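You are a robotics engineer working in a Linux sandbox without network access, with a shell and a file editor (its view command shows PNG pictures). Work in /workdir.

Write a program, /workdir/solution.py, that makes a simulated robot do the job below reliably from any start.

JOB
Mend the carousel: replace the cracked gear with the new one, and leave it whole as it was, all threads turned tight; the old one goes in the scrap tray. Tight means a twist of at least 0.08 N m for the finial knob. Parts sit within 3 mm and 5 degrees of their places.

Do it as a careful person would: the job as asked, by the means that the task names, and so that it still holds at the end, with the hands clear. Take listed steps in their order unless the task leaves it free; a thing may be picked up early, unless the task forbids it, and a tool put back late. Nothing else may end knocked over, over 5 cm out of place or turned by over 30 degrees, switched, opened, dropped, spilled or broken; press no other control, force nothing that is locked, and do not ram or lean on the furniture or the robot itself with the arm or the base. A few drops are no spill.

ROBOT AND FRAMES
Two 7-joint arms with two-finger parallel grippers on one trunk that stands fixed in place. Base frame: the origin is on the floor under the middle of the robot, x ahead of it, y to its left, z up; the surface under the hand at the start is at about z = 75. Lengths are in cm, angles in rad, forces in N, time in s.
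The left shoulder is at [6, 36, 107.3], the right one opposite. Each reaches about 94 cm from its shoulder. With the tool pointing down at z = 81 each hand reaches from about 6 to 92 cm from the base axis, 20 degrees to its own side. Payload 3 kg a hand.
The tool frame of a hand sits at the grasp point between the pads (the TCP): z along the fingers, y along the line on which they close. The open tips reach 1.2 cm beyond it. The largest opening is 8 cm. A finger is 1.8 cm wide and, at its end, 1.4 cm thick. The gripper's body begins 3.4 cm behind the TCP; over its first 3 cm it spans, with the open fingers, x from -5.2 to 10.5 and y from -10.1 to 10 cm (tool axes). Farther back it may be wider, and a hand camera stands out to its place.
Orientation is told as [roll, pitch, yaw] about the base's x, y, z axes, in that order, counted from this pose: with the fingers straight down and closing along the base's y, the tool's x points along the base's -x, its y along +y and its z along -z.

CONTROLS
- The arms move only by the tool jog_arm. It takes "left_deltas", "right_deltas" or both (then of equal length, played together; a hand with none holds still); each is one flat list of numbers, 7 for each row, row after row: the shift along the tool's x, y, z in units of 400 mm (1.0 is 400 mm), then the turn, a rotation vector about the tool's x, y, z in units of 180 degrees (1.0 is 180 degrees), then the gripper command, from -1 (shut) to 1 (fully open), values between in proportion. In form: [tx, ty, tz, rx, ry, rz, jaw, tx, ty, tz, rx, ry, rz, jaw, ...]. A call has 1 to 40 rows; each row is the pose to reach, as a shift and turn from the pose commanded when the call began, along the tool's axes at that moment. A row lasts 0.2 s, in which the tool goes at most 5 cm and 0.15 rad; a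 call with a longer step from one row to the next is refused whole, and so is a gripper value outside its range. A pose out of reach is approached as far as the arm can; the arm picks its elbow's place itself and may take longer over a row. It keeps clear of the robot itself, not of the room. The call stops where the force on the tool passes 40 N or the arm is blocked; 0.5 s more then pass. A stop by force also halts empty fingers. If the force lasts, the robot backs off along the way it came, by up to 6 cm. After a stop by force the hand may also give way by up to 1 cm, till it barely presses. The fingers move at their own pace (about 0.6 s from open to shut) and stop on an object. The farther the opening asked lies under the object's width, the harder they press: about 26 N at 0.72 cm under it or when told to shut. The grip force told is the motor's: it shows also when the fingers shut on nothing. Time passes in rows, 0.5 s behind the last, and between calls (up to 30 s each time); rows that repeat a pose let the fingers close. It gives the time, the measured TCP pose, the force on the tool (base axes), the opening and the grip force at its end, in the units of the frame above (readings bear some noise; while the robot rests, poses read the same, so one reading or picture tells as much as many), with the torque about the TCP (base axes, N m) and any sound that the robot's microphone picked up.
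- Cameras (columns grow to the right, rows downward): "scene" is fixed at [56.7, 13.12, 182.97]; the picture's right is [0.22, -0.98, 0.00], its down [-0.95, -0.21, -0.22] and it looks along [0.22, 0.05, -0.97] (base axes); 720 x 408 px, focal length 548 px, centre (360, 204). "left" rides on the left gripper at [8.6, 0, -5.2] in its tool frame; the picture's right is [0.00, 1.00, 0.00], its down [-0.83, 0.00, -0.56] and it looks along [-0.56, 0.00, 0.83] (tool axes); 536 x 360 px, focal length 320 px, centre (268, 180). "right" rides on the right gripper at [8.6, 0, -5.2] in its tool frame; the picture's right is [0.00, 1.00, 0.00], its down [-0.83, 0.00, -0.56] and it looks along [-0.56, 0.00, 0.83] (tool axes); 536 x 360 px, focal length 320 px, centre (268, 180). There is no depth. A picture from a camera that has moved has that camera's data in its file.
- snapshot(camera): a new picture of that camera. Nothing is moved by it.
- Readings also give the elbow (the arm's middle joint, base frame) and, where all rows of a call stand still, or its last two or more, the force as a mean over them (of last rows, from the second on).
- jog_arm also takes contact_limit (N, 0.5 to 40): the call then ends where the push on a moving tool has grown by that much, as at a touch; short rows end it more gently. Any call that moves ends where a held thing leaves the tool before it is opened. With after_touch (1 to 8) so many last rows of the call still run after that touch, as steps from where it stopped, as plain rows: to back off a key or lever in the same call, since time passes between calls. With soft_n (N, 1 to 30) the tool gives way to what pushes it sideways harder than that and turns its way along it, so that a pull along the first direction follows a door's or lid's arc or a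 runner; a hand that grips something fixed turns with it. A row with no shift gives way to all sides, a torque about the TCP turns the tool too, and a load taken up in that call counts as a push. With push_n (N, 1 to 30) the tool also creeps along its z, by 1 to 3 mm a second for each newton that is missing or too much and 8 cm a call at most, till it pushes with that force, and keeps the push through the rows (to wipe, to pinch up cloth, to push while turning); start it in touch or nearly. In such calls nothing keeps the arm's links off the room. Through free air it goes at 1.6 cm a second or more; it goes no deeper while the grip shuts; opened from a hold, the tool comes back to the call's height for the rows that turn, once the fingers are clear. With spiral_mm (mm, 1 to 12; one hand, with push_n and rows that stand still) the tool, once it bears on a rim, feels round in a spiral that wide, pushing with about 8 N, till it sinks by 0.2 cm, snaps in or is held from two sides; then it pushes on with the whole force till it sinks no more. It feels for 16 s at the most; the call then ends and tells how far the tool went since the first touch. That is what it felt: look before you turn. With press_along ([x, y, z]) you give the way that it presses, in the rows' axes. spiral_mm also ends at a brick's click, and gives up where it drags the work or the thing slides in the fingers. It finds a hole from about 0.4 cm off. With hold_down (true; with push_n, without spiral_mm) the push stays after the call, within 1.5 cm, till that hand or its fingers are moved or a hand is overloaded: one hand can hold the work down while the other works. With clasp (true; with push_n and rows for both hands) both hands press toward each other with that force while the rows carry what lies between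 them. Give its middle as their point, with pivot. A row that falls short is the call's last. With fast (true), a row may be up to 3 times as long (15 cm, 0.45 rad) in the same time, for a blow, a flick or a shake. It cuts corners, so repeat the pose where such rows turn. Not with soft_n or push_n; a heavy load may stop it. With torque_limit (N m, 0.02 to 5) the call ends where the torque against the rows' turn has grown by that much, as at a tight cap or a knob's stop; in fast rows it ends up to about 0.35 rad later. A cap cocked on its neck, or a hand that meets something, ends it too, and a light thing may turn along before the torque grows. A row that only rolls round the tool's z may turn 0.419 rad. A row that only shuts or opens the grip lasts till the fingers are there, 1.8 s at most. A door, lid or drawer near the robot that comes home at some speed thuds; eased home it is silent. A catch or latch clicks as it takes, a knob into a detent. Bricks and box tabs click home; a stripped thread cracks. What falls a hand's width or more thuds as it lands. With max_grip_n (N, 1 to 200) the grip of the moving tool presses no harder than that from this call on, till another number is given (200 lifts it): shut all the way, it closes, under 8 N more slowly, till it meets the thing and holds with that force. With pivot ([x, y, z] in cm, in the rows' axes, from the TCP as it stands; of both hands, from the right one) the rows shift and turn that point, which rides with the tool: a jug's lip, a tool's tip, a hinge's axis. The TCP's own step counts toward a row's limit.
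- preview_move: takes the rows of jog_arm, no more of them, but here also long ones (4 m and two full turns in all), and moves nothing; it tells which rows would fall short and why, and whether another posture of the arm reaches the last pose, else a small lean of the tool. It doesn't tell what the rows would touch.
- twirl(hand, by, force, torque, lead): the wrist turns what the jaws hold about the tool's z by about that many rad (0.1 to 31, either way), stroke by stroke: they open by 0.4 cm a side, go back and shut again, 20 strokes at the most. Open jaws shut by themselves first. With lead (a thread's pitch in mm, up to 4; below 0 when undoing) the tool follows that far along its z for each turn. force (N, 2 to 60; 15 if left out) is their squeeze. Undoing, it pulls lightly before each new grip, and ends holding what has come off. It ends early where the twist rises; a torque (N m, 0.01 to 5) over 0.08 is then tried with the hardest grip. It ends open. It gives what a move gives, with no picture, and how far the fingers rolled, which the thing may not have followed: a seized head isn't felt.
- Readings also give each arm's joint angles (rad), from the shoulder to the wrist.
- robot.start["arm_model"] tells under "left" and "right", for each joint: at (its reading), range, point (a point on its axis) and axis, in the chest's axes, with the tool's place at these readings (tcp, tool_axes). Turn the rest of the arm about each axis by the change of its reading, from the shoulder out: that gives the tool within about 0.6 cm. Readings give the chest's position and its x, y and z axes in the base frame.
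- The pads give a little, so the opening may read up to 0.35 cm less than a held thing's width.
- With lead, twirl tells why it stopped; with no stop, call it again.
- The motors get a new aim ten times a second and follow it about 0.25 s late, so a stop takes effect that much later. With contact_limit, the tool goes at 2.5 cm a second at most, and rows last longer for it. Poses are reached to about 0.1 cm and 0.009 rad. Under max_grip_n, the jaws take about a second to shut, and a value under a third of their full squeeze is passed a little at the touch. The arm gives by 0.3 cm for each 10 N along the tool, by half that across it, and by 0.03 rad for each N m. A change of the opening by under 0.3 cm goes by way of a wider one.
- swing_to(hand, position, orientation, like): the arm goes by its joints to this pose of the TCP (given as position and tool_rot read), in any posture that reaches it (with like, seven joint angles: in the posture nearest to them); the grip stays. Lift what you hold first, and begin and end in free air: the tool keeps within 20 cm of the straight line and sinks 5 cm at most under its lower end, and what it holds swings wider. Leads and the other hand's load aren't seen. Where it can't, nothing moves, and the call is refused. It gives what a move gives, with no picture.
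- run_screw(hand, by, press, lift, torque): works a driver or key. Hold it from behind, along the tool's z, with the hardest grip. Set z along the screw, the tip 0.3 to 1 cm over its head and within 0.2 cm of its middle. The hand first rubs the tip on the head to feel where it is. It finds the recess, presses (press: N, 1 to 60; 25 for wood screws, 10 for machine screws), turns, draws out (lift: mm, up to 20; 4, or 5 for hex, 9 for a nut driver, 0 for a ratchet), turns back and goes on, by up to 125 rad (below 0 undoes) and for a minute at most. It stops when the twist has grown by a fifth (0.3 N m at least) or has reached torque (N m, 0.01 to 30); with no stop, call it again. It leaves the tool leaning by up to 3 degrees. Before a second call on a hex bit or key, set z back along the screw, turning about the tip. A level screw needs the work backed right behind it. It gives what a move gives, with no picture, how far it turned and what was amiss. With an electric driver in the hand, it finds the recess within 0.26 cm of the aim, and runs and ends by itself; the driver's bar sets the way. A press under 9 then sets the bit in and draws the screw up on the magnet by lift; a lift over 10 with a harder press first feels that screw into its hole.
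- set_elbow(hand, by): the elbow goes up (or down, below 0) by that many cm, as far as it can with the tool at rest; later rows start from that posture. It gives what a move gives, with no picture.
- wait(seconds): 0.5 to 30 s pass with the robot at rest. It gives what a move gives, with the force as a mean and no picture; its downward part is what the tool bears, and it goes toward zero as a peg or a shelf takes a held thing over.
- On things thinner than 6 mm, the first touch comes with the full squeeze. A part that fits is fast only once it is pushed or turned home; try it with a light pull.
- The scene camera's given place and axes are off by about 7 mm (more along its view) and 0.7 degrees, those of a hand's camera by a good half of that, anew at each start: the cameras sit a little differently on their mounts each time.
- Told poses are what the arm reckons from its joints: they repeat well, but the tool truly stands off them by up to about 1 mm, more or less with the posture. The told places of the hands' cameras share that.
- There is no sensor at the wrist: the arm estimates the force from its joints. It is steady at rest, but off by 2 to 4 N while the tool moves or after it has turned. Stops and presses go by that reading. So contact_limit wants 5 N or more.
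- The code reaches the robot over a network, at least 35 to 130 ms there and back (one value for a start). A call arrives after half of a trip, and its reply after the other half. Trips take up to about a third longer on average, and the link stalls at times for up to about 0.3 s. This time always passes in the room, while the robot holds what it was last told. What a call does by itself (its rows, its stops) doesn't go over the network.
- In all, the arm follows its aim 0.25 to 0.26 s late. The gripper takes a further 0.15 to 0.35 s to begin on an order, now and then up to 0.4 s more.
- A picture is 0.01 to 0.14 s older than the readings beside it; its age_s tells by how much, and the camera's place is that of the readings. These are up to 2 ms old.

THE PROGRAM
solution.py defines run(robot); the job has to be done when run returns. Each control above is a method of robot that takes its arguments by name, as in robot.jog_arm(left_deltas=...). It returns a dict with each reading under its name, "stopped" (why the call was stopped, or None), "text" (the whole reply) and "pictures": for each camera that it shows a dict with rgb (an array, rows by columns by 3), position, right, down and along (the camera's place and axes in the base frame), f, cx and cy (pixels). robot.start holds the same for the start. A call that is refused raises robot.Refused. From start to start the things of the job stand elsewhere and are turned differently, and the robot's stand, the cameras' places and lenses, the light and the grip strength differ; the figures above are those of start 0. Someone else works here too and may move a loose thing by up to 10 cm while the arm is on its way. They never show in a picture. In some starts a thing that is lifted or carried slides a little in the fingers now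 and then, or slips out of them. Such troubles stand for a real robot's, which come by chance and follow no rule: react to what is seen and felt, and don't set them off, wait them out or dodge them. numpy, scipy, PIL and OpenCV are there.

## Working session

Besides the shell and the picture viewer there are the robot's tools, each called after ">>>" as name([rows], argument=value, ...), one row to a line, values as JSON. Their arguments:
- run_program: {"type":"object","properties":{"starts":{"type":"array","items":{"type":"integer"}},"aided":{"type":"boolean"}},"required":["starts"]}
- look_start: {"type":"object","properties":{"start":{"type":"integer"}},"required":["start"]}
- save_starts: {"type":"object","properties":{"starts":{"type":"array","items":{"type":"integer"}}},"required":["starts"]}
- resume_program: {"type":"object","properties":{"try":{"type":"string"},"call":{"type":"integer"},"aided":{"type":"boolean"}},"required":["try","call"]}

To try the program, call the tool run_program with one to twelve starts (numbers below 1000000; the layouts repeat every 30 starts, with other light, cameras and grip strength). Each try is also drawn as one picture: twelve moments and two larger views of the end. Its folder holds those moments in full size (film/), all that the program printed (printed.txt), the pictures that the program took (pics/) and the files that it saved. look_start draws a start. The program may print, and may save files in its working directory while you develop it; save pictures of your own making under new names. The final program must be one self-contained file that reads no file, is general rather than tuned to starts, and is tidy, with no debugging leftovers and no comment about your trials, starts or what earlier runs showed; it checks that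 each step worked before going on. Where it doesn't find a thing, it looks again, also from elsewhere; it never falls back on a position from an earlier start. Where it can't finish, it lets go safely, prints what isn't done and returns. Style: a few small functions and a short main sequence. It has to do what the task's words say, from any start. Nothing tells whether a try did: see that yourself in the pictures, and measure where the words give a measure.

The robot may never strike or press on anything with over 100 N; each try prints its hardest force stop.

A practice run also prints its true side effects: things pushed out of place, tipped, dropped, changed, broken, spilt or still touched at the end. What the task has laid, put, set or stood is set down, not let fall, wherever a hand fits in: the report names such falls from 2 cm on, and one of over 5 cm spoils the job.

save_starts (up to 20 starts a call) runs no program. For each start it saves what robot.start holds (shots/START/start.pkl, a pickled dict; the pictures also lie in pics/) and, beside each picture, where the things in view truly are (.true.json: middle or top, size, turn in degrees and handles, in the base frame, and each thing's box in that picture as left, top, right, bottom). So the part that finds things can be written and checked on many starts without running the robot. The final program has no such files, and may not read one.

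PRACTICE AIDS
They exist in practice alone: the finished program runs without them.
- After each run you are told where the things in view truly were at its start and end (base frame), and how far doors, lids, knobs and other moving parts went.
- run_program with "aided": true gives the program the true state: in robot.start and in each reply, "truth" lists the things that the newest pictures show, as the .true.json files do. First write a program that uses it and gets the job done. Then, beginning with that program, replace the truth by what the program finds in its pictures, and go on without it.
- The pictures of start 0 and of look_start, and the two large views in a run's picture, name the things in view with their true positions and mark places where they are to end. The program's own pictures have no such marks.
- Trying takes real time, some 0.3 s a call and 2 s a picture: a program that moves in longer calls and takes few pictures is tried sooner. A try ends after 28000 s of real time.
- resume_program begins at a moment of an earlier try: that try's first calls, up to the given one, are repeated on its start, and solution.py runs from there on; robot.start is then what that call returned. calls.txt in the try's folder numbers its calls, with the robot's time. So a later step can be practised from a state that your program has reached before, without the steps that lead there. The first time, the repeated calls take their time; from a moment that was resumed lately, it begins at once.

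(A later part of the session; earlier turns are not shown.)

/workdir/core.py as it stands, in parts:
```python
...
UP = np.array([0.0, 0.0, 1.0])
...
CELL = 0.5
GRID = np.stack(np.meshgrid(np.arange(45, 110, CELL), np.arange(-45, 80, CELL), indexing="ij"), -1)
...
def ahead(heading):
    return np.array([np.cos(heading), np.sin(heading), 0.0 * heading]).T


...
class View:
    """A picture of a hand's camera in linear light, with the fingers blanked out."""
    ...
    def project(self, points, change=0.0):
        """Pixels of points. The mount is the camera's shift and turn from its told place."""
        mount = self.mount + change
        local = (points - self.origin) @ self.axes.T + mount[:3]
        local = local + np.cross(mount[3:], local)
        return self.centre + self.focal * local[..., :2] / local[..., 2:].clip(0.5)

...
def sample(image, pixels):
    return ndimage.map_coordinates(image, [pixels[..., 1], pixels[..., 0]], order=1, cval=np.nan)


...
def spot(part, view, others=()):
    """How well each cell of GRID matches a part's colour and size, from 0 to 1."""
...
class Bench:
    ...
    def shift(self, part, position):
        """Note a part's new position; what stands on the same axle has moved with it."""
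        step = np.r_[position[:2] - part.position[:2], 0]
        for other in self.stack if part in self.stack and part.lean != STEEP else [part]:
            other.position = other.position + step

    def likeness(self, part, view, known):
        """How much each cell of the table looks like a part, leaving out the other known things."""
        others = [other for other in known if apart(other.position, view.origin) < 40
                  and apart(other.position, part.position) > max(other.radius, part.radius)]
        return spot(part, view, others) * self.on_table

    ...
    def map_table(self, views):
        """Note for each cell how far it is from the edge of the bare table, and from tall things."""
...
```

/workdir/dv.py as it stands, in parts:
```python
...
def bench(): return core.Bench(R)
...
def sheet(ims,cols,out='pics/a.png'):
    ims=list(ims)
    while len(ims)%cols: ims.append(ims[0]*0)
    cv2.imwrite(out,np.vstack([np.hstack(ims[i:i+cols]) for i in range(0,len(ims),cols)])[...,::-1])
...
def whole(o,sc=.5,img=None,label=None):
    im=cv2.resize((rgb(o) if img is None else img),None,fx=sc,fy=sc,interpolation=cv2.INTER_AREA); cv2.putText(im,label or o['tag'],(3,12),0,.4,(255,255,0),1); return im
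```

```bash
cd /workdir && sed -n 420,760p core.py
```

```text
        self.read(self.robot.swing_to(hand=self.side, position=[70, 34 * self.sign, SURVEY_Z],
                                      orientation=[0, FLAT, np.pi], like=[0, 0.3, 0, 2.0, 0, 0.2, -np.pi]))

    def rise(self):
        if self.position[2] < LOOK_Z - 0.5:
            self.level(LOOK_Z, step=2.5)

    def travel(self, position, attitude, step=4.0):
        """Go to a pose above everything on the table."""
        self.rise()
        stopped = self.move(position, attitude, step, margin=1)
        if stopped == "out of reach":
            self.move(self.shoulder + 55 * ahead(self.heading(self.position)), self.attitude)
            self.unfold()
            stopped = self.move(position, attitude, 2, margin=1)
        if stopped:
            raise Trouble(f"the arm did not get to its place ({stopped})")

    def rest(self):
        self.travel([52, 44 * self.sign, 116], self.attitude)

    def jaws(self, opening, force=200):
        self.opening, aim = opening, self.aim
        self.jog([np.zeros(6)] * 2, max_grip_n=force)
        self.aim = aim

    def close_on(self, point, width):
        """Sink to a point and grasp something of a known width."""
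        self.move(point, step=0.4, contact_limit=8)
        self.jaws(0)
        if abs(self.gap - width) > 0.25 or self.position[2] > point[2] + 0.5:
            self.jaws(width + 1.5)
            raise Mishap("a part is badly held")

    def roll(self, angle, advance=0.0):
        """Turn the upright hand clockwise while it sinks by advance."""
        shares = np.linspace(0, 1, int(max(abs(angle) / 0.4, abs(advance) / 0.1)) + 2)[1:]
        position, frame = self.aim
        if self.jog(np.outer(shares, [0, 0, advance, 0, 0, angle])):
            raise Trouble("the wrist was stopped while turning")
        self.aim = position - advance * UP, frame * Rotation.from_rotvec([0, 0, angle])
        self.wanted = 0.0, self.attitude[1]

    def face(self, turn):
        """Roll the upright hand to a turn."""
        self.roll(self.attitude[1] - self.heading(self.position, turn))

    def twirl(self, angle, torque):
        """Turn a knob down its thread by up to an angle and let go; tells whether the torque was reached."""
        stopped = self.read(self.robot.twirl(hand=self.side, by=angle, lead=10 * PITCH, torque=torque))
        self.opening, self.wanted = self.gap, (0.0, self.attitude[1])
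        return "rose" in stopped

    def view(self):
        aim = self.aim
        self.read(self.robot.wait(seconds=0.5))
        self.aim = aim
        return View(self.robot.snapshot(camera=self.side)["pictures"][self.side], self)

    def attitudes(self, place, lean):
        """Attitudes for work at a place. Unless the arm is stretched out, the wrist must stay bent."""
        least = 30 if lean and self.slack(place, (lean, self.heading(place))) > 12 else -22.5
        turns = sorted(np.radians(np.arange(least, 121 if lean else 211, 7.5)), key=lambda turn: abs(turn - 0.8))
        return [(lean, self.heading(place, turn)) for turn in turns]

    def view_from(self, position, attitude):
        """A view from a pose, or from as near to it as the arm reaches."""
        self.rise()
        self.opening = 8.0
        self.travel(self.within_reach(position, attitude, 2), attitude)
        return self.view()

    def look(self, place, height=LOOK_Z):
        """A view from straight above a place."""
        poses = [(np.r_[place[:2], height] - 4 * ahead(heading), (lean, heading))
                 for lean, heading in self.attitudes(np.r_[place[:2], height], FLAT)]
        return self.view_from(*max(poses, key=lambda pose: min(self.slack(*pose), 3)))


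# ---------------------------------------------------------------- the job

class Bench:
    """The things on the table, and the steps that handle them."""

    def __init__(self, robot):
        self.left, self.right = Hand(robot, "left"), Hand(robot, "right")
        self.hand = self.left
        self.table = TABLE
        self.on_table = np.ones(GRID.shape[:2], bool)
        self.to_edge = self.to_clutter = np.ones(GRID.shape[:2])
        self.load = None  # the part in the hand
        self.offset = None  # the middle of its underside, in the tool frame
        self.taken = None  # the attitude it was taken in
        self.home = None  # the carousel's position as found
        self.stripes = np.nan  # the canopy's last yaw on the carousel, unless it has been off since
        self.base = Part("base", BLUE, ring(5.8, 3.4, 3.4), [(5.8, 3.4), (0.3, AXLE_TOP)])
        self.new_gear = Part("new gear", LIGHT, np.vstack([ring(1.57, 0.6), ring(0.22, 1.8, hole=True)]),
                             [(1.7, 0.7), (0.8, 1.8)], 1.0, 2.05, 1.23, STEEP, PIN_TOP)
        self.old_gear = replace(self.new_gear, name="cracked gear", shade=BEIGE)
        self.drive = Part("green gear", GREEN, np.vstack([ring(1.96, 0.6), ring(0.32, 2.55, hole=True)]),
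                          [(2.0, 0.7), (0.9, 2.6)], 2.15, 2.65, 1.7)
        self.lid = Part("lid", YELLOW, ring(5.8, 1.0, 0.2), [(5.8, 1.0), (1.4, 2.0)], 2.6, 2.47, 2.72, FLAT, 3.9)
        self.platform = Part("platform", LIGHT, ring(6.0, 0.4, 0.4), [(6.0, 2.4), (1.2, 6.1)], 4.7, 4.4, 2.35)
        self.canopy = Part("canopy", RED, stripes(), [(6.2, 2.0), (3.6, 2.9), (1.2, 4.2)], 9.4, 4.3, 2.3, FLAT, 12.8)
        self.finial = Part("finial", YELLOW, ring(1.17, 1.3, 1.3), [(1.2, 2.1)], 13.7, 1.35, 2.33, 0.0)
        self.tray = Part("tray", RED, ring(7.5, 3.0), [(7.5, 3.0)])
        self.stack = [self.base, self.old_gear, self.drive, self.lid, self.platform, self.canopy, self.finial]
        self.things = self.stack + [self.new_gear, self.tray]
        for part in self.things:
            part.position = (TABLE + part.seat * (part in self.stack)) * UP

    @property
    def top(self):
        """The part by which the carousel is seen from above."""
        return [part for part in self.stack if part.radius > 5][-1]

    def seat(self, part):
        """Where a part belongs in the carousel."""
        return self.base.position + part.seat * UP + (part.lean == STEEP) * PIN_OFFSET * ahead(self.base.yaw)

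    # ---- finding things

    def shift(self, part, position):
        """Note a part's new position; what stands on the same axle has moved with it."""
        step = np.r_[position[:2] - part.position[:2], 0]
        for other in self.stack if part in self.stack and part.lean != STEEP else [part]:
            other.position = other.position + step

    def likeness(self, part, view, known):
        """How much each cell of the table looks like a part, leaving out the other known things."""
        others = [other for other in known if apart(other.position, view.origin) < 40
                  and apart(other.position, part.position) > max(other.radius, part.radius)]
        return spot(part, view, others) * self.on_table

    def sightings(self, part, view, near, known):
        """Places in a view that look like a part, the nearest first."""
        score = self.likeness(part, view, known) - 1e-3 * apart(GRID, near)
        places = GRID[(score > 0.45) & (score == ndimage.maximum_filter(score, 13))]
        return places[np.argsort(apart(places, near))]

    def circle(self, part):
        """Slanting views of a part from four sides, as far as there is room."""
        hand, above = self.hand, np.r_[part.position[:2], LOOK_Z]
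        attitudes = [(0, hand.heading(above, turn)) for turn in np.radians([0, 270, 180, 90])]
        return [hand.view_from(above, attitude) for attitude in attitudes
                if self.clearance(hand, above, attitude, part) > 0] or [hand.view()]

    def examine(self, part):
        """Find out how a fallen part lies; tells whether it is there."""
        views, seat = self.circle(part), self.seat(part)
        floor = seat[2] if apart(part.position, seat) < 1 else self.table
        trial = replace(part, position=np.r_[part.position[:2], floor])
        share, position, axis = posture(replace(trial, yaw=stripe_yaw(trial, views[0])), views)
        if share < 0.6:
            return False
        seated = apart(position, seat) < 0.6 and axis[2] > 0.9
        part.position, part.axis, part.fallen = position, axis, not seated and position[2] != floor
        if seated:
            part.position = seat if part is self.finial else position
            self.stack.append(part)
        return True

    def measure(self, part, view):
        """Refine a part's position by its outline in a close view; tells whether it is there."""
        if part is self.canopy:
            part.yaw = stripe_yaw(part, view)
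        pose, _, share = fit(part, [view])
        if share < 0.45:
            return False
        self.shift(part, pose)
        if part is self.canopy is self.top:
            self.base.turned += np.nan_to_num(wrap(pose[3] - self.stripes, np.pi / 3))
            self.stripes = pose[3]
        return True

    def centre(self, view):
        """Take the open carousel's position from the bright top of its axle, and its turn from the pin."""
        axle = Part("axle", LIGHT, ring(0.215, AXLE_TOP), [], position=self.base.position)
        self.shift(self.base, fit(axle, [view], (0.2, 0.2, 0))[0])
        if self.top is self.base:
            self.base.yaw = pin_yaw(self.base, view)

    def confirm(self, part, place, known):
        """Look straight down on a place; tells whether the part is there."""
        last, view = part.position, self.hand.look(place)
        for found in self.sightings(part, view, place, known)[:1]:
            self.shift(part, found)
            if apart(found, place) > 3:
                break
            if self.examine(part) if part.fallen else part is self.tray or self.measure(part, view):
                if part is self.top and self.finial not in self.stack:
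                    self.centre(view)
                return True
        self.shift(part, last)
        return False

    def locate(self, part):
        """Look for a part where it was, then all over the table; for a fallen one also on other things."""
        if self.confirm(part, part.position, self.things):
            return
        small = [thing for thing in self.things if thing.radius < 5 and thing not in self.stack]
        for known in [self.things, small] if part.fallen else [self.things]:
            for station in [part.position] + [s for s in STATIONS if self.hand is self.left or s[1] < 20]:
                places = self.sightings(part, self.hand.look(station, SURVEY_Z), part.position, known)
                if any(self.confirm(part, place, known) for place in places[:3]):
                    return
        raise (Trouble if part.fallen else Mishap)(f"the {part.name} cannot be found")

    def calibrate(self):
        """Fit the camera's mount and the table's height to views of the canopy from all sides."""
        hand, canopy = self.hand, self.canopy
        views = [hand.look(canopy.position, height) for height in (104, LOOK_Z)] + self.circle(canopy)
        pose, change, _ = fit(canopy, views, (1, 1, 1), mount=(0.3, 0.005))
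        hand.mount += change
        self.table = pose[2] - canopy.seat
        self.shift(canopy, pose)
        for part in self.things:
            part.position = part.position + (self.table - TABLE) * UP
        self.home = self.base.position

    def match_camera(self):
        """Fit the mount of a hand's camera that has not been used yet to views of the carousel."""
        if not self.hand.mount.any():
            views = [self.hand.look(self.base.position, height) for height in (104, LOOK_Z)]
            self.hand.mount += fit(self.top, views, (0, 0, 0), mount=(0.3, 0.005))[1]

    def map_table(self, views):
        """Note for each cell how far it is from the edge of the bare table, and from tall things."""
        cells = np.fmax.reduce([table_map(view, self.table) for view in views])
        widths = (cells == 1).sum(1)
        cells[:np.argmax(widths > 0.6 * widths.max())] = 0  # the front edge is straight
        strange = (cells != 1) & (apart(GRID, self.base.position) > 9) & (apart(GRID, self.tray.position) > 10.5)
        self.on_table = ~ndimage.binary_opening(strange, np.ones((13, 13)), border_value=1)
        clutter = ~self.on_table & (cells == 0) & (CELL * (cells == 1).cumsum(0) > 10)
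        self.to_clutter = CELL * ndimage.distance_transform_edt(~ndimage.binary_opening(clutter, iterations=3))
        self.to_edge = CELL * ndimage.distance_transform_edt(cells == 1)

    def survey(self):
        self.right.rest()
        self.left.unfold()
        views = [self.hand.look(station, SURVEY_Z) for station in STATIONS]
        for part in self.canopy, self.tray, self.new_gear:
            score = sum(self.likeness(part, view, self.things).clip(0) ** 2 for view in views)
            self.shift(part, GRID.reshape(-1, 2)[score.argmax()])
            self.locate(part)
            if part is self.canopy:
                self.calibrate()
            elif part is self.tray:
                self.map_table(views)

    # ---- planning

    def clearance(self, hand, position, attitude, part):
        """How far the gripper at a pose stays from everything but the part."""
        points, sizes = hand.body(position, attitude)
        feet = points[sizes == 0, :2] - np.outer(points[sizes == 0, 2] - self.table, [0.4, 0])  # the leaflet leans back
        gaps = [ndimage.map_coordinates(self.to_clutter, (feet - GRID[0, 0]).T / CELL, order=1, cval=9).min()]
        for other in self.things:
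            for radius, height in other.solids:
                if other is not part and apart(position, other.position) > radius + 1:
                    beside, above = apart(points, other.position) - radius, points[:, 2] - other.position[2] - height
                    to_balls = np.hypot(beside.clip(0), above.clip(0)) - sizes
                    gaps.append(np.where(sizes, to_balls, np.maximum(beside, 3 * above)).min())
        return min(gaps)

    def attitude(self, hand, lean, part, position, margins=(1.5, 0.8, 0.1)):
        """The best attitude in which a hand can hold the part at a position, or None."""
        options = hand.attitudes(position, lean)
        if apart(position, self.seat(part)) < 1:
            if part.lean == STEEP:  # the axle must pass between finger and camera
                turns = hand.turn(position, self.base.yaw + np.radians([135, 225]))
                options = [(lean, hand.heading(position, turn)) for turn in sorted(turns, key=lambda t: abs(t - 1.1))
                           if -0.4 < turn < 5.1]
            elif part is self.load and part.lean == FLAT:  # turn it back as it was
                options.sort(key=lambda option: abs(option[1] - self.taken[1] + part.turned))
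                margins = margins[1:]
        elif part is not self.load and part.lean == FLAT and part.heading is not None:
            options.sort(key=lambda option: abs(option[1] - part.heading))
            margins = margins[1:]
        for margin in margins:
            for attitude in options:
                point = part.grasp_point(position, attitude)
                if hand.slack(point, attitude) > margin and self.clearance(hand, point, attitude, part) > margin:
                    return attitude
        return None

    def free_place(self, part, holds):
        """A bare place where the part can be reached in each of the holds (hand, lean)."""
        handy = (50, 50) if part is self.finial else (70, self.base.position[1] + 12)
        if any(hand is self.right for hand, _ in holds):
            handy = 72, 0
        stretch = np.minimum(apart(GRID, self.left.shoulder), apart(GRID, self.right.shoulder))
        for reach, edge, margin in (78, 7.5, 1.5), (78, 6.6, 0.6), (82, 6.6, 0.6), (90, max(part.radius, 4), 0.6):
            room = (self.to_edge > edge) & (stretch < reach)
            for other in self.things:
                if other is not part:
                    spacing = margin * (2.7 if other in (self.base, self.new_gear) else 1.4)
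                    room &= apart(GRID, other.position) > part.radius + other.radius + spacing
            places = np.c_[GRID[room], np.full(room.sum(), self.table)]
            for place in places[np.argsort((places[:, :2] - handy) ** 2 @ [3, 1])][::3]:
                if all(self.attitude(*hold, part, place, [margin]) for hold in holds):
                    return place
        raise Trouble(f"there is no room for the {part.name}")

    def holds_for(self, part, target):
        """The hold in which a part can be taken where it lies, and the one that brings it to the target."""
        far = target is self.tray and not self.attitude(self.left, part.lean, part, target.position, [0.8])
        holds = [(hand, lean) for hand in ([self.right, self.left] if far else [self.left, self.right])
                 for lean in ([part.lean] if part in self.stack else [part.lean, 0.0, FLAT])]
        for hold in holds:
            if self.attitude(*hold, part, part.position):
                return hold, holds[0]
        raise Trouble(f"no hand reaches the {part.name}")

    def use(self, hand):
        """Let the other hand go out of the way."""
        if hand is not self.hand:
            self.hand.rest()
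            self.hand = hand
            hand.unfold()

    # ---- handling

    def grasp(self, part, lean, landmark):
        """Grasp a part that has just been located, after a last look from close by."""
        hand, expected = self.hand, part.position
        attitude = self.attitude(hand, lean, part, expected)
        point = part.grasp_point(expected, attitude)
        hand.opening = part.width + 1.5
        hand.travel(np.r_[point[:2], LOOK_Z], attitude)
        hand.move(point + 3.3 * UP, step=2.5)
        if not self.measure(landmark, hand.view()) or apart(part.position, expected) > 0.3:
            raise Mishap(f"the {part.name} has moved")
        hand.close_on(part.grasp_point(part.position, attitude), part.width)
        self.note_load(part, hand)

    def note_load(self, part, hand):
        self.load, self.taken = part, hand.wanted
        self.offset = hand.frame.inv().apply(part.position - hand.position) * [1, 0, 1]

    def righting(self, part, point, leans):
```

```bash
cd /workdir && sed -n 760,1070p core.py
```

```text
    def righting(self, part, point, leans):
        """The attitude in which to take a fallen part, and the lean within a range that then makes it upright.

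        The finial is round enough to be taken any way; the lean is None if it must first be moved as it lies.
        """
        hand, options = self.hand, []
        for turn in np.radians(np.arange(-25, 300, 10)):
            heading = hand.heading(point, turn)
            along, across, up = Rotation.from_rotvec(-heading * UP).apply(part.axis)
            for lean in BACKWARD, *np.linspace(0, FLAT, 4):
                attitude, upright = (lean, heading), wrap(lean + np.arctan2(along, up))
                slack, rights = hand.slack(point, attitude), abs(across) < 0.2 and leans[0] < upright < leans[1]
                if slack > 1 and (rights or part is self.finial and lean >= 0):
                    room = min(1, slack / 5, self.clearance(hand, point, attitude, part))
                    cost = abs(across) + 0.1 * abs(upright - 0.5) if rights else 0.7
                    options.append((cost - 0.3 * room + 0.05 * abs(turn - 1), attitude, upright if rights else None))
        if not options:
            raise Trouble(f"the hand does not reach the fallen {part.name}")
        return min(options)[1:]

    def stand_up(self, part):
        """Take a part that lies askew, turn it upright and park it. One that is overturned is taken by its rim."""
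        hand, overturned = self.hand, part.axis[2] < -0.1
        hold, width = (0.4, 2 * part.outline[0, 0] - 0.1) if overturned else (part.hold, part.width)
        point = part.position + hold * part.axis
        point[2] = max(point[2], self.table + FINGERTIP + 0.1)
        attitude, upright = self.righting(part, point, (-2.5, -1.85) if overturned else (-0.1, FLAT + 0.45))
        hand.opening = width + 1.5
        hand.travel(np.r_[point[:2], LOOK_Z], attitude)
        hand.close_on(point, width)
        self.note_load(part, hand)
        if upright is None or overturned:
            underside, self.offset = self.offset, hand.frame.inv().apply(-FINGERTIP * UP)
            if upright:
                self.pass_over(upright, underside)
        else:
            self.taken = min(upright, FLAT), attitude[1]
        self.park((hand, part.lean))
        self.use(hand)

    def pass_over(self, lean, underside):
        """Hold the load up at a lean, and let the other hand take it from above."""
        giver, part = self.hand, self.load
        taker = self.right if giver is self.left else self.left
        sideways = giver.heading(MEETING, np.pi / 2)
        giver.level(CARRY_Z, step=1.5)
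        giver.travel(MEETING, (FLAT, sideways))
        with ExitStack() as afterwards:
            afterwards.callback(giver.travel, MEETING, (FLAT, sideways))
            giver.travel(MEETING, (lean, sideways))
            part.position = giver.position + giver.frame.apply(underside)
            taker.opening, above = part.width + 1.5, part.position + 12 * UP
            taker.unfold()
            afterwards.callback(taker.rest)
            afterwards.callback(taker.level, above[2], step=1.5)
            taker.level(above[2])
            taker.travel(above, (0, giver.heading(MEETING)))
            taker.close_on(part.position + part.hold * UP, part.width)
            self.note_load(part, taker)
            giver.jaws(giver.gap + 1.5)
        self.use(taker)

    def carry(self, place):
        """Bring the load over a place; returns where the TCP must go to put it there."""
        hand, part = self.hand, self.load
        attitude = self.attitude(hand, self.taken[0], part, place)
        if attitude is None:
            raise Trouble(f"the place for the {part.name} cannot be reached")
        if part in self.stack:
            if part is self.finial:
                self.unscrew()
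            self.stack.remove(part)
        hand.level(max(LOOK_Z, self.table + AXLE_TOP + part.hold + 2), step=1.5)
        goal = place - tool_frame(*attitude).apply(self.offset)
        hand.travel(np.r_[goal[:2], CARRY_Z], attitude, step=3)
        return goal

    def release(self, place):
        part, self.load = self.load, None
        self.hand.jaws(self.hand.gap + 1.2)
        part.position, part.heading = place, self.hand.attitude[1]
        part.turned += self.hand.attitude[1] - self.taken[1]

    def set_down(self, place):
        """Let go of the load at a place, provided that it is felt to stand there."""
        if -0.3 < self.hand.touch(self.carry(place)) < 1.0:
            self.release(place)

    def park(self, *holds):
        """Set the load down on the bare table, where it can also be taken in any hold that is named."""
        while self.load:
            place = self.free_place(self.load, [(self.hand, self.taken[0]), *holds])
            self.set_down(place)
            if self.load:
                self.to_edge[apart(GRID, place) < self.load.radius + 3] = 0

    def put_on(self):
        """Lower the load over its axle or pin, let go and press it home."""
        hand, part = self.hand, self.load
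        goal = self.carry(self.seat(part))
        entry = goal + (part.entry - part.seat) * UP
        hand.move(entry + 1.6 * UP, step=0.45, contact_limit=8)
        hand.settle(entry + 1.0 * UP)
        if hand.press(entry - 0.7 * UP) and hand.position[2] > entry[2] - 0.35:
            down = hand.frame.inv().apply(-UP).tolist()
            hand.jog([np.zeros(6)] * 4, push_n=4, spiral_mm=3, press_along=down)
        goal[:2] = hand.aim[0][:2]
        if not -0.3 < hand.touch(goal) < part.entry - part.seat - 0.5:
            raise Mishap(f"the {part.name} does not go on")
        self.release(self.seat(part))
        self.stack.append(part)
        self.stripes = np.nan
        self.press_home(part, goal)

    def press_home(self, part, goal):
        """Press on a part's hub with the fingertips, and check its height."""
        hand = self.hand
        lift = part.solids[-1][1] + FINGERTIP - part.hold
        hand.level(hand.position[2] + lift + 0.5)
        hand.jaws(part.width - 0.8)
        if abs(hand.touch(goal + lift * UP)) > 0.25:
            raise Mishap(f"the {part.name} does not go home")

    def lose(self, part, place):
        """Note that a part lies somewhere near a place, any way up."""
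        self.stack = [other for other in self.stack if other is not part]
        self.load, part.fallen, part.position = None, True, np.r_[place[:2], self.table]

    def let_go(self):
        """Park the load, unless it was lost."""
        if self.hand.opening == 0:
            self.park()
        elif self.load:
            self.hand.jaws(self.load.width + 1.5)
            self.lose(self.load, self.hand.position)

    def recover(self, part):
        """Find a fallen part, and stand it up if need be."""
        if apart(part.position, self.seat(part)) > 1 or not self.examine(part):
            self.locate(part)
        if part.fallen:
            self.stand_up(part)

    def take(self, part, target):
        """Find a target and a part, and take the part; tells whether it can go to the target as it is held."""
        landmark = self.canopy if part is self.finial and part in self.stack else part
        if target:
            self.locate(self.top if target is self.base else target)
        self.locate(landmark)
        (hand, lean), needed = self.holds_for(part, target)
        if hand is self.hand:
            self.grasp(part, lean, landmark)
            if (hand, lean) == needed:
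                return True
            self.park(needed)
            hand = needed[0]
        self.use(hand)
        return False

    def handle(self, part, action, target=None):
        """Take a part and do an action with it; begin anew after a mishap."""
        mishaps = 0
        for _ in range(TRIES):
            try:
                self.let_go()
                self.match_camera()
                if part.fallen:
                    self.recover(part)
                elif self.take(part, target):
                    return action()
            except Mishap as mishap:
                print(f"Trying again: {mishap}.")
                mishaps += 1
                if mishaps > 1 and not self.load:
                    self.lose(part, part.position)
        raise Trouble(f"the {part.name} could not be handled")

    # ---- the finial

    def stroke(self, angle, hard=False):
        """Turn the finial clockwise, bearing on it so that the carousel stays put."""
        hand, finial, advance = self.hand, self.finial, PITCH * angle / (2 * np.pi)
        hand.jaws(0, 200 if hard else 12)
        try:
            hand.roll(0, 0.6 if hard else 0.3)
            hand.roll(angle, advance)
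        finally:
            hand.jaws(finial.width + 1.1)
        finial.position = finial.position - advance * UP
        hand.roll(-angle, hand.aim[0][2] - finial.position[2] - finial.hold)

    def unscrew(self):
        """Turn the finial until it can be lifted without the carousel, and keep hold of it."""
        hand, finial, canopy = self.hand, self.finial, self.canopy
        hand.jaws(finial.width + 1.1)
        for strokes in THREAD + 1, 2, THREAD:
            hand.face(-0.3)
            self.stroke(-0.5, hard=True)
            for _ in range(strokes):
                self.stroke(-STROKE)
            hand.jaws(0)
            hand.roll(0, -1.3)
            if fit(canopy, [hand.view()], (1, 1, 1))[0][2] < canopy.position[2] + 0.4:
                return
            hand.roll(0, 1.3)
            hand.jaws(finial.width + 1.1)
        raise Trouble("the finial does not come off")

    def screw(self):
        """Set the finial on the axle and run it down its thread."""
        hand, finial = self.hand, self.finial
        self.carry(self.seat(finial))
        hand.face(STROKE - 0.3)
        hand.level(LOOK_Z)
        if not self.measure(self.canopy, hand.view()):
            raise Mishap("the carousel has moved")
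        tip = self.base.position + AXLE_TOP * UP
        entry = tip - hand.frame.apply(self.offset)
        hand.settle(entry + UP)
        if not -0.3 < hand.touch(entry) < 1.0:
            raise Mishap("the finial does not meet the axle")
        finial.position = tip
        for _ in range(THREAD - 1):
            self.stroke(STROKE)
        if not any(hand.twirl(8, torque=0.05) for _ in range(3)):
            raise Mishap("the finial does not run down its thread")
        self.release(self.seat(finial))
        self.stack.append(finial)

    def tighten(self):
        """Nip the finial until the carousel, though pressed on the table, turns along, or the twist is felt."""
        hand = self.hand
        hand.face(0.8)
        self.measure(self.canopy, hand.view())
        start = self.base.turned
        for _ in range(5):
            self.stroke(0.25, hard=True)
            if self.measure(self.canopy, hand.view()) and start - self.base.turned > 0.05:
                return
        if not hand.twirl(1, torque=0.1):
            raise Trouble("the finial does not get tight")

    # ---- the steps

    def move_carousel(self, place, turn=0.0):
        """Lift the whole carousel just off the table by its hub, and set it down close by."""
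        def lift_over():
            hand = self.hand
            goal = hand.position + place - self.base.position
            hand.level(goal[2] + 1, step=0.2)
            hand.move(goal + UP, (FLAT, self.taken[1] + turn), step=0.1)
            hand.touch(goal)
            self.release(self.canopy.position)
            self.shift(self.base, place)

        self.handle(self.canopy, lift_over)

    def take_apart(self):
        closer = self.left.within_reach(self.finial.position, (0, 0), 2) - self.finial.position
        if closer.any():
            self.move_carousel(self.base.position + closer)
        for part in self.finial, self.canopy, self.platform, self.lid, self.drive:
            self.handle(part, self.park)

    def scrap(self):
        self.set_down(self.tray.position + TRAY_FLOOR * UP)
        if self.load:
            raise Mishap("the floor of the tray is not felt")
        self.locate(self.tray)
        self.locate(self.old_gear)
        if apart(self.old_gear.position, self.tray.position) > 4:
            raise Mishap("the cracked gear is not in the tray")

    def remove_gear(self):
        self.locate(self.base)
        self.old_gear.position = self.seat(self.old_gear)
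        self.handle(self.old_gear, self.scrap, self.tray)
        self.use(self.left)

    def rebuild(self):
        for part in self.new_gear, self.drive, self.lid, self.platform, self.canopy:
            self.handle(part, self.put_on, self.base)
        self.handle(self.finial, self.screw, self.base)

    def put_back(self):
        """Stand the carousel as it was found."""
        if apart(self.home, self.base.position) > 0.2 or abs(self.base.turned) > 0.05:
            self.move_carousel(self.home, -self.base.turned)
        self.locate(self.canopy)


def run(robot):
    bench = Bench(robot)
    steps = {"finding the things": bench.survey,
             "taking the carousel apart": bench.take_apart,
             "scrapping the cracked gear": bench.remove_gear,
             "rebuilding the carousel with the new gear": bench.rebuild,
             "tightening the finial": bench.tighten,
             "standing the carousel as it was": bench.put_back}
    try:
        for name in list(steps):
            steps[name]()
            del steps[name]
        print("The carousel is mended.")
    except (Trouble, robot.Refused) as trouble:
        print(f"Stopped because {trouble}. Not done: {', '.join(steps)}.")
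    for step in bench.let_go, bench.hand.rest:
        with suppress(Trouble, robot.Refused):
            step()
```

View /workdir/runs/048_start132/film.png

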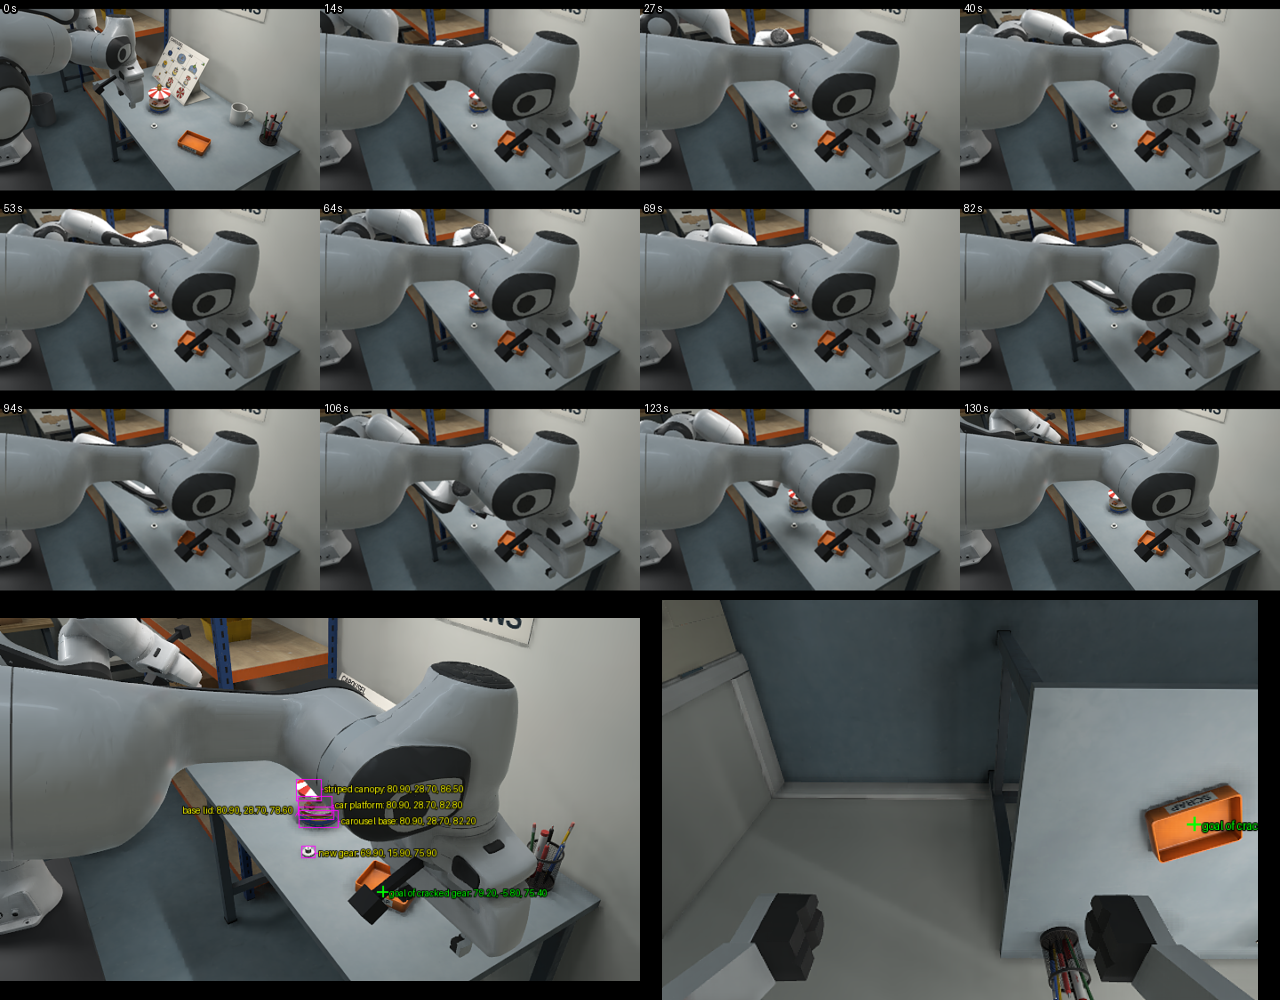

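```bash
cd /workdir && cat dv.py && cat runs/048_start132/pics/006_left.json && head -30 runs/048_start132/calls.txt | cut -c1-200; ls runs/048_start132/pics/*.png | wc -l; cat dev.py
```

```text
"""dev helpers: load logged views"""
import pickle, glob, os, re, sys, numpy as np, cv2, importlib
import core
from core import *
np.set_printoptions(suppress=True, precision=2, linewidth=200)
NAMES={'base':'carousel base','cracked gear':'cracked gear','new gear':'new gear','green gear':'green drive gear','lid':'base lid','platform':'car platform','canopy':'striped canopy','finial':'finial knob','tray':'scrap tray'}
class R:
    start=pickle.load(open('/workdir/shots/0/start.pkl','rb'))
def bench(): return core.Bench(R)
def parts(): return {p.name:p for p in bench().things}
def meta(f):
    o=pickle.load(open(f,'rb')); o['f']=f; o['n']=int(re.search(r'v(\d+)\.pkl',f)[1]); o['dir']=os.path.dirname(f); o['tag']=o['dir'].replace('runs/','').replace('_start','_')+'#%d'%o['n']; return o
def rgb(o):
    k=sorted(glob.glob(o['dir']+'/v[0-9][0-9][0-9].pkl')).index(o['f'])
    fs=sorted((f for f in glob.glob(o['dir']+'/pics/*.png') if '/000_' not in f),key=lambda f:int(os.path.basename(f).split('_')[0]))
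    return cv2.imread(fs[k])[...,::-1].copy()
def metas(pat): return [meta(f) for f in sorted(glob.glob(f'runs/{pat}/v[0-9][0-9][0-9].pkl'))]
def view(o):
    h=bench().left; h.mount=o['mount'].copy(); h.position=o['pos']; h.frame=Rotation.from_quat(o['quat']); h.gap=o['gap']
    return core.View(dict(o['pic'],rgb=rgb(o)),h)
def true(o,name):
    t=o['truth'].get(NAMES[name]); return None if t is None else np.r_[t['centre'][:2],t['foot_top_z'][0]]
def sheet(ims,cols,out='pics/a.png'):
    ims=list(ims)
    while len(ims)%cols: ims.append(ims[0]*0)
    cv2.imwrite(out,np.vstack([np.hstack(ims[i:i+cols]) for i in range(0,len(ims),cols)])[...,::-1])
def crop(o,c,w,size=300,pts=(),label=None,img=None):
    s=size/w; M=np.array([[s,0,size/2-s*c[0]],[0,s,size/2-s*c[1]]])
    im=cv2.warpAffine(rgb(o) if img is None else img,M,(size,size),flags=cv2.INTER_CUBIC)
    for P,col in pts:
        for p in P:
            if np.isfinite(p).all(): cv2.circle(im,tuple(int(round(x)) for x in M@[p[0],p[1],1]),1,col,-1)
    cv2.putText(im,label or o['tag'],(3,12),0,.4,(255,255,0),1); return im
def whole(o,sc=.5,img=None,label=None):
    im=cv2.resize((rgb(o) if img is None else img),None,fx=sc,fy=sc,interpolation=cv2.INTER_AREA); cv2.putText(im,label or o['tag'],(3,12),0,.4,(255,255,0),1); return im
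{"position": [71.28, 37.28, 117.59], "right": [0.7267, -0.6869, -0.0042], "down": [-0.6812, -0.7198, -0.1337], "along": [0.0889, 0.1001, -0.9911], "f": 320.0, "cx": 268.0, "cy": 180.0, "age_s": 0.041}1 3.0 s jog_arm
2 7.7 s swing_to
3 9.9 s jog_arm
4 11.0 s wait
5 11.0 s snapshot
6 14.3 s jog_arm
7 15.4 s wait
8 15.4 s snapshot
9 17.0 s jog_arm
10 18.1 s wait
11 18.1 s snapshot
12 21.5 s jog_arm
13 22.5 s wait
14 22.6 s snapshot
15 24.9 s jog_arm
16 25.9 s wait
17 26.0 s snapshot
18 27.4 s jog_arm
19 28.5 s wait
20 28.5 s snapshot
21 30.7 s jog_arm
22 31.7 s wait
23 31.8 s snapshot
24 34.3 s jog_arm
25 35.4 s wait
26 35.5 s snapshot
27 39.9 s jog_arm
28 44.2 s jog_arm
29 45.3 s wait
30 45.3 s snapshot
36


# ================= development wrapper =================
import pickle as _pk, sys as _sys, time as _time, traceback as _tb
np.set_printoptions(suppress=True, precision=2, linewidth=200)
_NAMES={'axle':'carousel base','base':'carousel base','cracked gear':'cracked gear','new gear':'new gear','green gear':'green gear','lid':'base lid','platform':'car platform','canopy':'striped canopy','finial':'finial knob','tray':'scrap tray'}
class _Dev:
    truth={}; n=0; t=0; bench=None; seen={}
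def _who():
    f=_sys._getframe(2); out=[]; part=None
    while f and f.f_code.co_name not in ('run',):
        if f.f_code.co_name not in ('jog','<listcomp>','<genexpr>','call'): out.append(f.f_code.co_name)
        if part is None and isinstance(f.f_locals.get('part'),Part): part=f.f_locals['part']
        f=f.f_back
    return '<'.join(out[:4]),part or (_Dev.bench and _Dev.bench.finial)
def _true(part):
    for k,t in _Dev.truth.items():
        if k==_NAMES[part.name] or (part.name=='green gear' and 'gear' in k and k not in ('new gear','cracked gear')): return t
def _ts(part):
    t=part and _true(part)
    return f"{part.name} true {t['centre'][:2]} foot {t['foot_top_z'][0]} y{t['yaw']:.0f} t{t['tilt']}" if t else ''
class _Robot:
    def __init__(s,r): s.r=r; s.start=r.start; s.Refused=r.Refused
    def __getattr__(s,name):
        def call(**kw):
            who,part=_who(); _Dev.n+=1
            try: o=getattr(s.r,name)(**kw)
            except s.r.Refused as e: print(f'#{_Dev.n} REFUSED',who,e); raise
            if name=='snapshot':
                _Dev.truth={t['name']:t for t in o.get('truth',[]) if 'centre' in t}
                b=_Dev.bench; h=b.hand; pic=dict(o['pictures'][kw['camera']]); del pic['rgb']
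                _pk.dump(dict(pic=pic,truth=_Dev.truth,who=who,part=part and part.name,side=kw['camera'],mount=h.mount.copy(),table=b.table,pos=h.position,quat=h.frame.as_quat(),gap=h.gap,
                    things={p.name:(None if p.position is None else p.position.copy(),p.yaw) for p in b.things},stack=[p.name for p in b.stack]),open(f'v{_Dev.n:03d}.pkl','wb'))
                print(f'#{_Dev.n} snap {who} {_ts(part)} | {_ts(b.base)}')
            elif 'time' in o and name!='wait':
                side=kw.get('hand') or ('left' if 'left_deltas' in kw else 'right')
                extra=[x[:200] for x in o['text'].split('\n') if not x.startswith(('left_','right_','left joints','right joints','chest','time','stops so','stopped'))]
                print(f"#{_Dev.n} t{o['time']} {side[0]} {who} p{np.array(o[side+'_position'])} F{np.array(o[side+'_ft_force'])} T{o[side+'_ft_torque'][2]} gap {o[side+'_finger_gap']} g{o[side+'_grasp_force']} q{np.array(o[side+'_joint angles']).round(1)}",'STOP '+o['stopped'].split(';')[0][:150] if o['stopped'] else '',extra or '')
            return o
        return call
_fit=fit
def fit(part,views,*a,**k):
    r=_fit(part,views,*a,**k); t=_true(part)
    if _sys._getframe(1).f_code.co_name=='posture': return r
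    print('   fit',part.name,r[0][:3],'d',r[0][:3]-part.position,'ang',np.degrees(r[0][3:6]).round(1),'share %.2f'%r[2],*(['err',r[0][:2]-t['centre'][:2]] if t else []),*(['mount',r[1][:3],np.degrees(r[1][3:])] if r[1].any() else []))
    return r
_init=Bench.__init__
def _init2(s,*a): _init(s,*a); _Dev.bench=s
Bench.__init__=_init2
_run=run
def run(robot):
    try: _run(_Robot(robot))
    except Exception: print(_tb.format_exc())
    print(' '*2500)
_touch=Hand.touch
def _touch2(s,p):
    r=_touch(s,p); print('   TOUCH',_sys._getframe(1).f_code.co_name,round(r,2)); return r
Hand.touch=_touch2
_sight=Bench.sightings
def _sight2(s,part,view,near,known):
    r=_sight(s,part,view,near,known); print('   sight',part.name,r[:4].tolist(),'max %.2f'%s.likeness(part,view,known).max()); return r
Bench.sightings=_sight2
_posture=posture
def posture(part,views):
    r=_posture(part,views); t=_true(part)
    print('POSTURE',part.name,'share %.2f'%r[0],r[1],'tilt %.0f way %.0f'%(np.degrees(np.arccos(np.clip(r[2][2],-1,1))),np.degrees(np.arctan2(r[2][1],r[2][0]))),'true',t and (t['centre'],t['tilt']))
    return r
```

```bash
cd /workdir && cat > rp.py <<'E'
"""dev: views of plain runs from their json files"""
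from dv import *
import json
CAM=np.array([[0,1,0],[-0.83,0,-0.56],[-0.56,0,0.83]]); CAM/=np.linalg.norm(CAM,axis=1,keepdims=True)
def pics(d): return sorted((f for f in glob.glob(d+'/pics/*.png') if '/000_' not in f),key=lambda f:int(os.path.basename(f).split('_')[0]))
def load(f,h=None,gap=8.0):
    p=json.load(open(f[:-4]+'.json')); p['rgb']=cv2.imread(f)[...,::-1].copy()
    h=h or bench().left
    h.frame=Rotation.from_matrix(np.array([p['right'],p['down'],p['along']]).T@CAM)
    h.position=np.array(p['position'])-h.frame.apply([8.6,0,-5.2]); h.gap=gap
    v=core.View(p,h); v.rgb=p['rgb']; v.f=f; return v
E
cat > t40.py <<'E'
from rp import *
d=sys.argv[1]; fs=pics(d); b=bench(); G=np.array([69.9,15.9,75.])
views=[load(f,b.left) for f in fs]
b.shift(b.canopy,np.array([80.9,28.7])); b.shift(b.tray,np.array([79.2,-5.8]))
b.map_table(views[:4])
ij=tuple(np.int32((G[:2]-GRID[0,0])/CELL+.5))
print('on_table',b.on_table[ij])
ims=[]
for v in views:
    s=spot(b.new_gear,v); px=v.project(G+.6*UP)
    l=b.likeness(b.new_gear,v,b.things)
    near=s[ij[0]-3:ij[0]+4,ij[1]-3:ij[1]+4].max()
    med=np.nanmedian(v.light,(0,1))
    pts=v.project(G+.6*UP+1.15*ahead(np.linspace(0,6.28,20)))
    val=np.array([np.nanmedian(sample(v.light[...,c],pts)) for c in range(3)])
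    pts=v.project(G+3*ahead(np.linspace(0,6.28,20)))
    ar=np.array([np.nanmedian(sample(v.light[...,c],pts)) for c in range(3)])
    r,g,bl=np.log(val/med+.05)
    print(os.path.basename(v.f),v.origin,px,'near %.2f'%near,'best %.2f'%l.max(),GRID.reshape(-1,2)[l.argmax()],'med',med,'gear',val,'around',ar,'tone',np.array([g,r-g,g-bl]))
    ims.append(whole(None,.4,v.rgb,os.path.basename(v.f)))
sheet(ims,6)
E
OMP_NUM_THREADS=1 python t40.py runs/048_start132 2>&1 | grep -v Warn
```

```text
  val=np.array([np.nanmedian(sample(v.light[...,c],pts)) for c in range(3)])
  ar=np.array([np.nanmedian(sample(v.light[...,c],pts)) for c in range(3)])
on_table True
006_left.png [ 71.28  37.28 117.59] [380.2  357.93] near 0.68 best 0.88 [86.  15.5] med [0.24 0.27 0.28] gear [0.64 0.64 0.61] around [0.29 0.32 0.33] tone [0.9  0.09 0.08]
010_left.png [ 71.     1.89 117.59] [164.93 198.01] near 1.14 best 1.14 [70.  16.5] med [0.22 0.23 0.23] gear [0.62 0.62 0.59] around [0.26 0.29 0.3 ] tone [1.   0.04 0.06]
013_left.png [ 58.97   2.   117.58] [186.44 120.79] near 0.14 best 0.95 [80.  44.5] med [0.14 0.15 0.15] gear [0.4  0.39 0.37] around [0.21 0.24 0.25] tone [0.95 0.11 0.05]
017_left.png [ 59.34  37.18 117.7 ] [443.82 290.43] near 0.00 best 0.78 [59.5 19.5] med [0.18 0.19 0.19] gear [nan nan nan] around [0.24 0.27 0.27] tone [nan nan nan]
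020_left.png [ 79.19  28.85 103.15] [317.53 421.48] near 0.00 best 0.28 [64.  38.5] med [0.22 0.25 0.25] gear [nan nan nan] around [nan nan nan] tone [nan nan nan]
024_left.png [ 79.89  28.7  113.65] [297.74 367.91] near 0.12 best 0.52 [82. 18.] med [0.22 0.25 0.26] gear [0.3  0.3  0.29] around [0.14 0.16 0.16] tone [0.23 0.11 0.09]
027_left.png [ 79.84  28.79 103.21] [311.73 427.44] near 0.00 best 0.27 [65. 39.] med [0.29 0.32 0.33] gear [nan nan nan] around [nan nan nan] tone [nan nan nan]
031_left.png [89.33 28.75 98.74] [426.35 202.2 ] near 1.04 best 0.96 [86.5 38.5] med [0.19 0.2  0.2 ] gear [0.34 0.34 0.33] around [0.18 0.21 0.22] tone [0.59 0.02 0.07]
037_left.png [79.96 20.86 98.73] [ 459.76 -178.72] near 0.00 best 0.78 [91.5 23.5] med [0.23 0.2  0.21] gear [nan nan nan] around [nan nan nan] tone [nan nan nan]
040_left.png [72.16 30.19 98.77] [ 19.72 -56.66] near 0.00 best 0.72 [100.   1.] med [0.22 0.23 0.23] gear [nan nan nan] around [0.23 0.26 0.27] tone [nan nan nan]
044_left.png [81.5  38.07 98.73] [172.59 240.38] near 0.67 best 0.82 [86.5  8. ] med [0.24 0.2  0.2 ] gear [0.38 0.38 0.36] around [0.29 0.25 0.26] tone [ 0.66 -0.19  0.06]
048_left.png [ 77.92  -5.67 103.19] [ -5.52 248.44] near -0.03 best 0.79 [66.  12.5] med [0.19 0.19 0.19] gear [0.07 0.07 0.07] around [0.24 0.27 0.28] tone [-0.82  0.    0.01]
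051_left.png [ 85.01  15.62 103.19] [167.09 384.52] near 0.00 best 0.23 [94.  34.5] med [0.26 0.29 0.29] gear [nan nan nan] around [0.09 0.11 0.11] tone [nan nan nan]
055_left.png [ 85.05  15.57 117.69] [202.61 326.58] near 0.63 best 0.90 [88.  7.] med [0.23 0.24 0.25] gear [0.26 0.26 0.24] around [0.12 0.13 0.14] tone [0.11 0.06 0.08]
058_left.png [ 87.02  14.64 103.19] [143.93 400.85] near 0.00 best 0.25 [94.  34.5] med [0.3  0.33 0.34] gear [nan nan nan] around [0.17 0.2  0.2 ] tone [nan nan nan]
062_left.png [ 88.61  18.56 103.22] [164.02 441.64] near 0.00 best 0.24 [94.  34.5] med [0.25 0.28 0.28] gear [nan nan nan] around [nan nan nan] tone [nan nan nan]
065_left.png [ 86.94   6.14 103.16] [ 67.45 365.96] near 0.00 best 1.12 [72.5 22. ] med [0.23 0.25 0.26] gear [nan nan nan] around [nan nan nan] tone [nan nan nan]
069_left.png [ 71.22  37.34 117.61] [378.33 357.97] near 0.67 best 0.86 [86.5 16. ] med [0.18 0.2  0.2 ] gear [0.45 0.44 0.42] around [0.2  0.22 0.23] tone [0.81 0.1  0.08]
072_left.png [ 85.05  15.16 103.09] [162.05 383.14] near 0.00 best 0.30 [72.  27.5] med [0.25 0.27 0.28] gear [nan nan nan] around [0.09 0.1  0.1 ] tone [nan nan nan]
076_left.png [ 88.53   8.16 103.17] [ 76.34 389.28] near 0.00 best 0.93 [82.5 19. ] med [0.25 0.28 0.28] gear [nan nan nan] around [nan nan nan] tone [nan nan nan]
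079_left.png [ 84.96   5.7  103.13] [ 76.37 341.78] near 0.00 best 0.93 [72.  21.5] med [0.28 0.32 0.33] gear [nan nan nan] around [nan nan nan] tone [nan nan nan]
083_left.png [ 70.95   1.73 117.59] [162.96 198.15] near 1.20 best 1.20 [70.  16.5] med [0.24 0.25 0.26] gear [0.71 0.7  0.66] around [0.28 0.32 0.33] tone [1.02 0.06 0.07]
086_left.png [ 84.62  18.46 103.16] [195.25 398.04] near 0.00 best 0.24 [94.  34.5] med [0.26 0.28 0.29] gear [nan nan nan] around [0.06 0.07 0.07] tone [nan nan nan]
090_left.png [ 88.94   6.33 103.13] [ 75.56 416.45] near 0.00 best 1.04 [83.5 18.5] med [0.25 0.28 0.28] gear [nan nan nan] around [nan nan nan] tone [nan nan nan]
093_left.png [ 82.01   5.2  103.12] [ 90.   308.64] near 0.00 best 0.77 [81.  17.5] med [0.24 0.27 0.28] gear [nan nan nan] around [nan nan nan] tone [nan nan nan]
097_left.png [ 58.89   1.87 117.61] [183.57 121.51] near 0.22 best 0.92 [80. 44.] med [0.19 0.21 0.21] gear [0.58 0.58 0.55] around [0.29 0.33 0.33] tone [1.04 0.09 0.07]
100_left.png [ 84.5   19.58 103.11] [203.49 405.02] near 0.00 best 0.22 [66.  31.5] med [0.27 0.29 0.3 ] gear [nan nan nan] around [nan nan nan] tone [nan nan nan]
104_left.png [ 73.96   3.24 103.11] [113.83 217.6 ] near 1.10 best 1.10 [70.  16.5] med [0.21 0.21 0.21] gear [0.49 0.48 0.45] around [0.22 0.25 0.26] tone [0.86 0.01 0.08]
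107_left.png [ 88.36  -7.06 103.12] [106.32 597.31] near 0.00 best 0.80 [92. 14.] med [0.18 0.19 0.2 ] gear [nan nan nan] around [nan nan nan] tone [nan nan nan]
111_left.png [ 59.27  37.25 117.67] [443.83 291.12] near 0.00 best 0.77 [74.5  7. ] med [0.16 0.17 0.18] gear [nan nan nan] around [nan nan nan] tone [nan nan nan]
114_left.png [ 85.06  15.63 103.23] [167.57 382.71] near 0.00 best 0.25 [71.  27.5] med [0.25 0.27 0.28] gear [nan nan nan] around [0.09 0.1  0.1 ] tone [nan nan nan]
118_left.png [ 80.02  18.02 103.12] [222.82 344.76] near 0.00 best 0.26 [67. 30.] med [0.21 0.23 0.24] gear [0.11 0.11 0.1 ] around [0.08 0.09 0.09] tone [-0.6   0.07  0.11]
121_left.png [ 73.48   5.62 103.17] [140.65 219.5 ] near 1.19 best 1.19 [70.  16.5] med [0.23 0.23 0.24] gear [0.54 0.53 0.5 ] around [0.23 0.26 0.27] tone [0.85 0.03 0.08]
```

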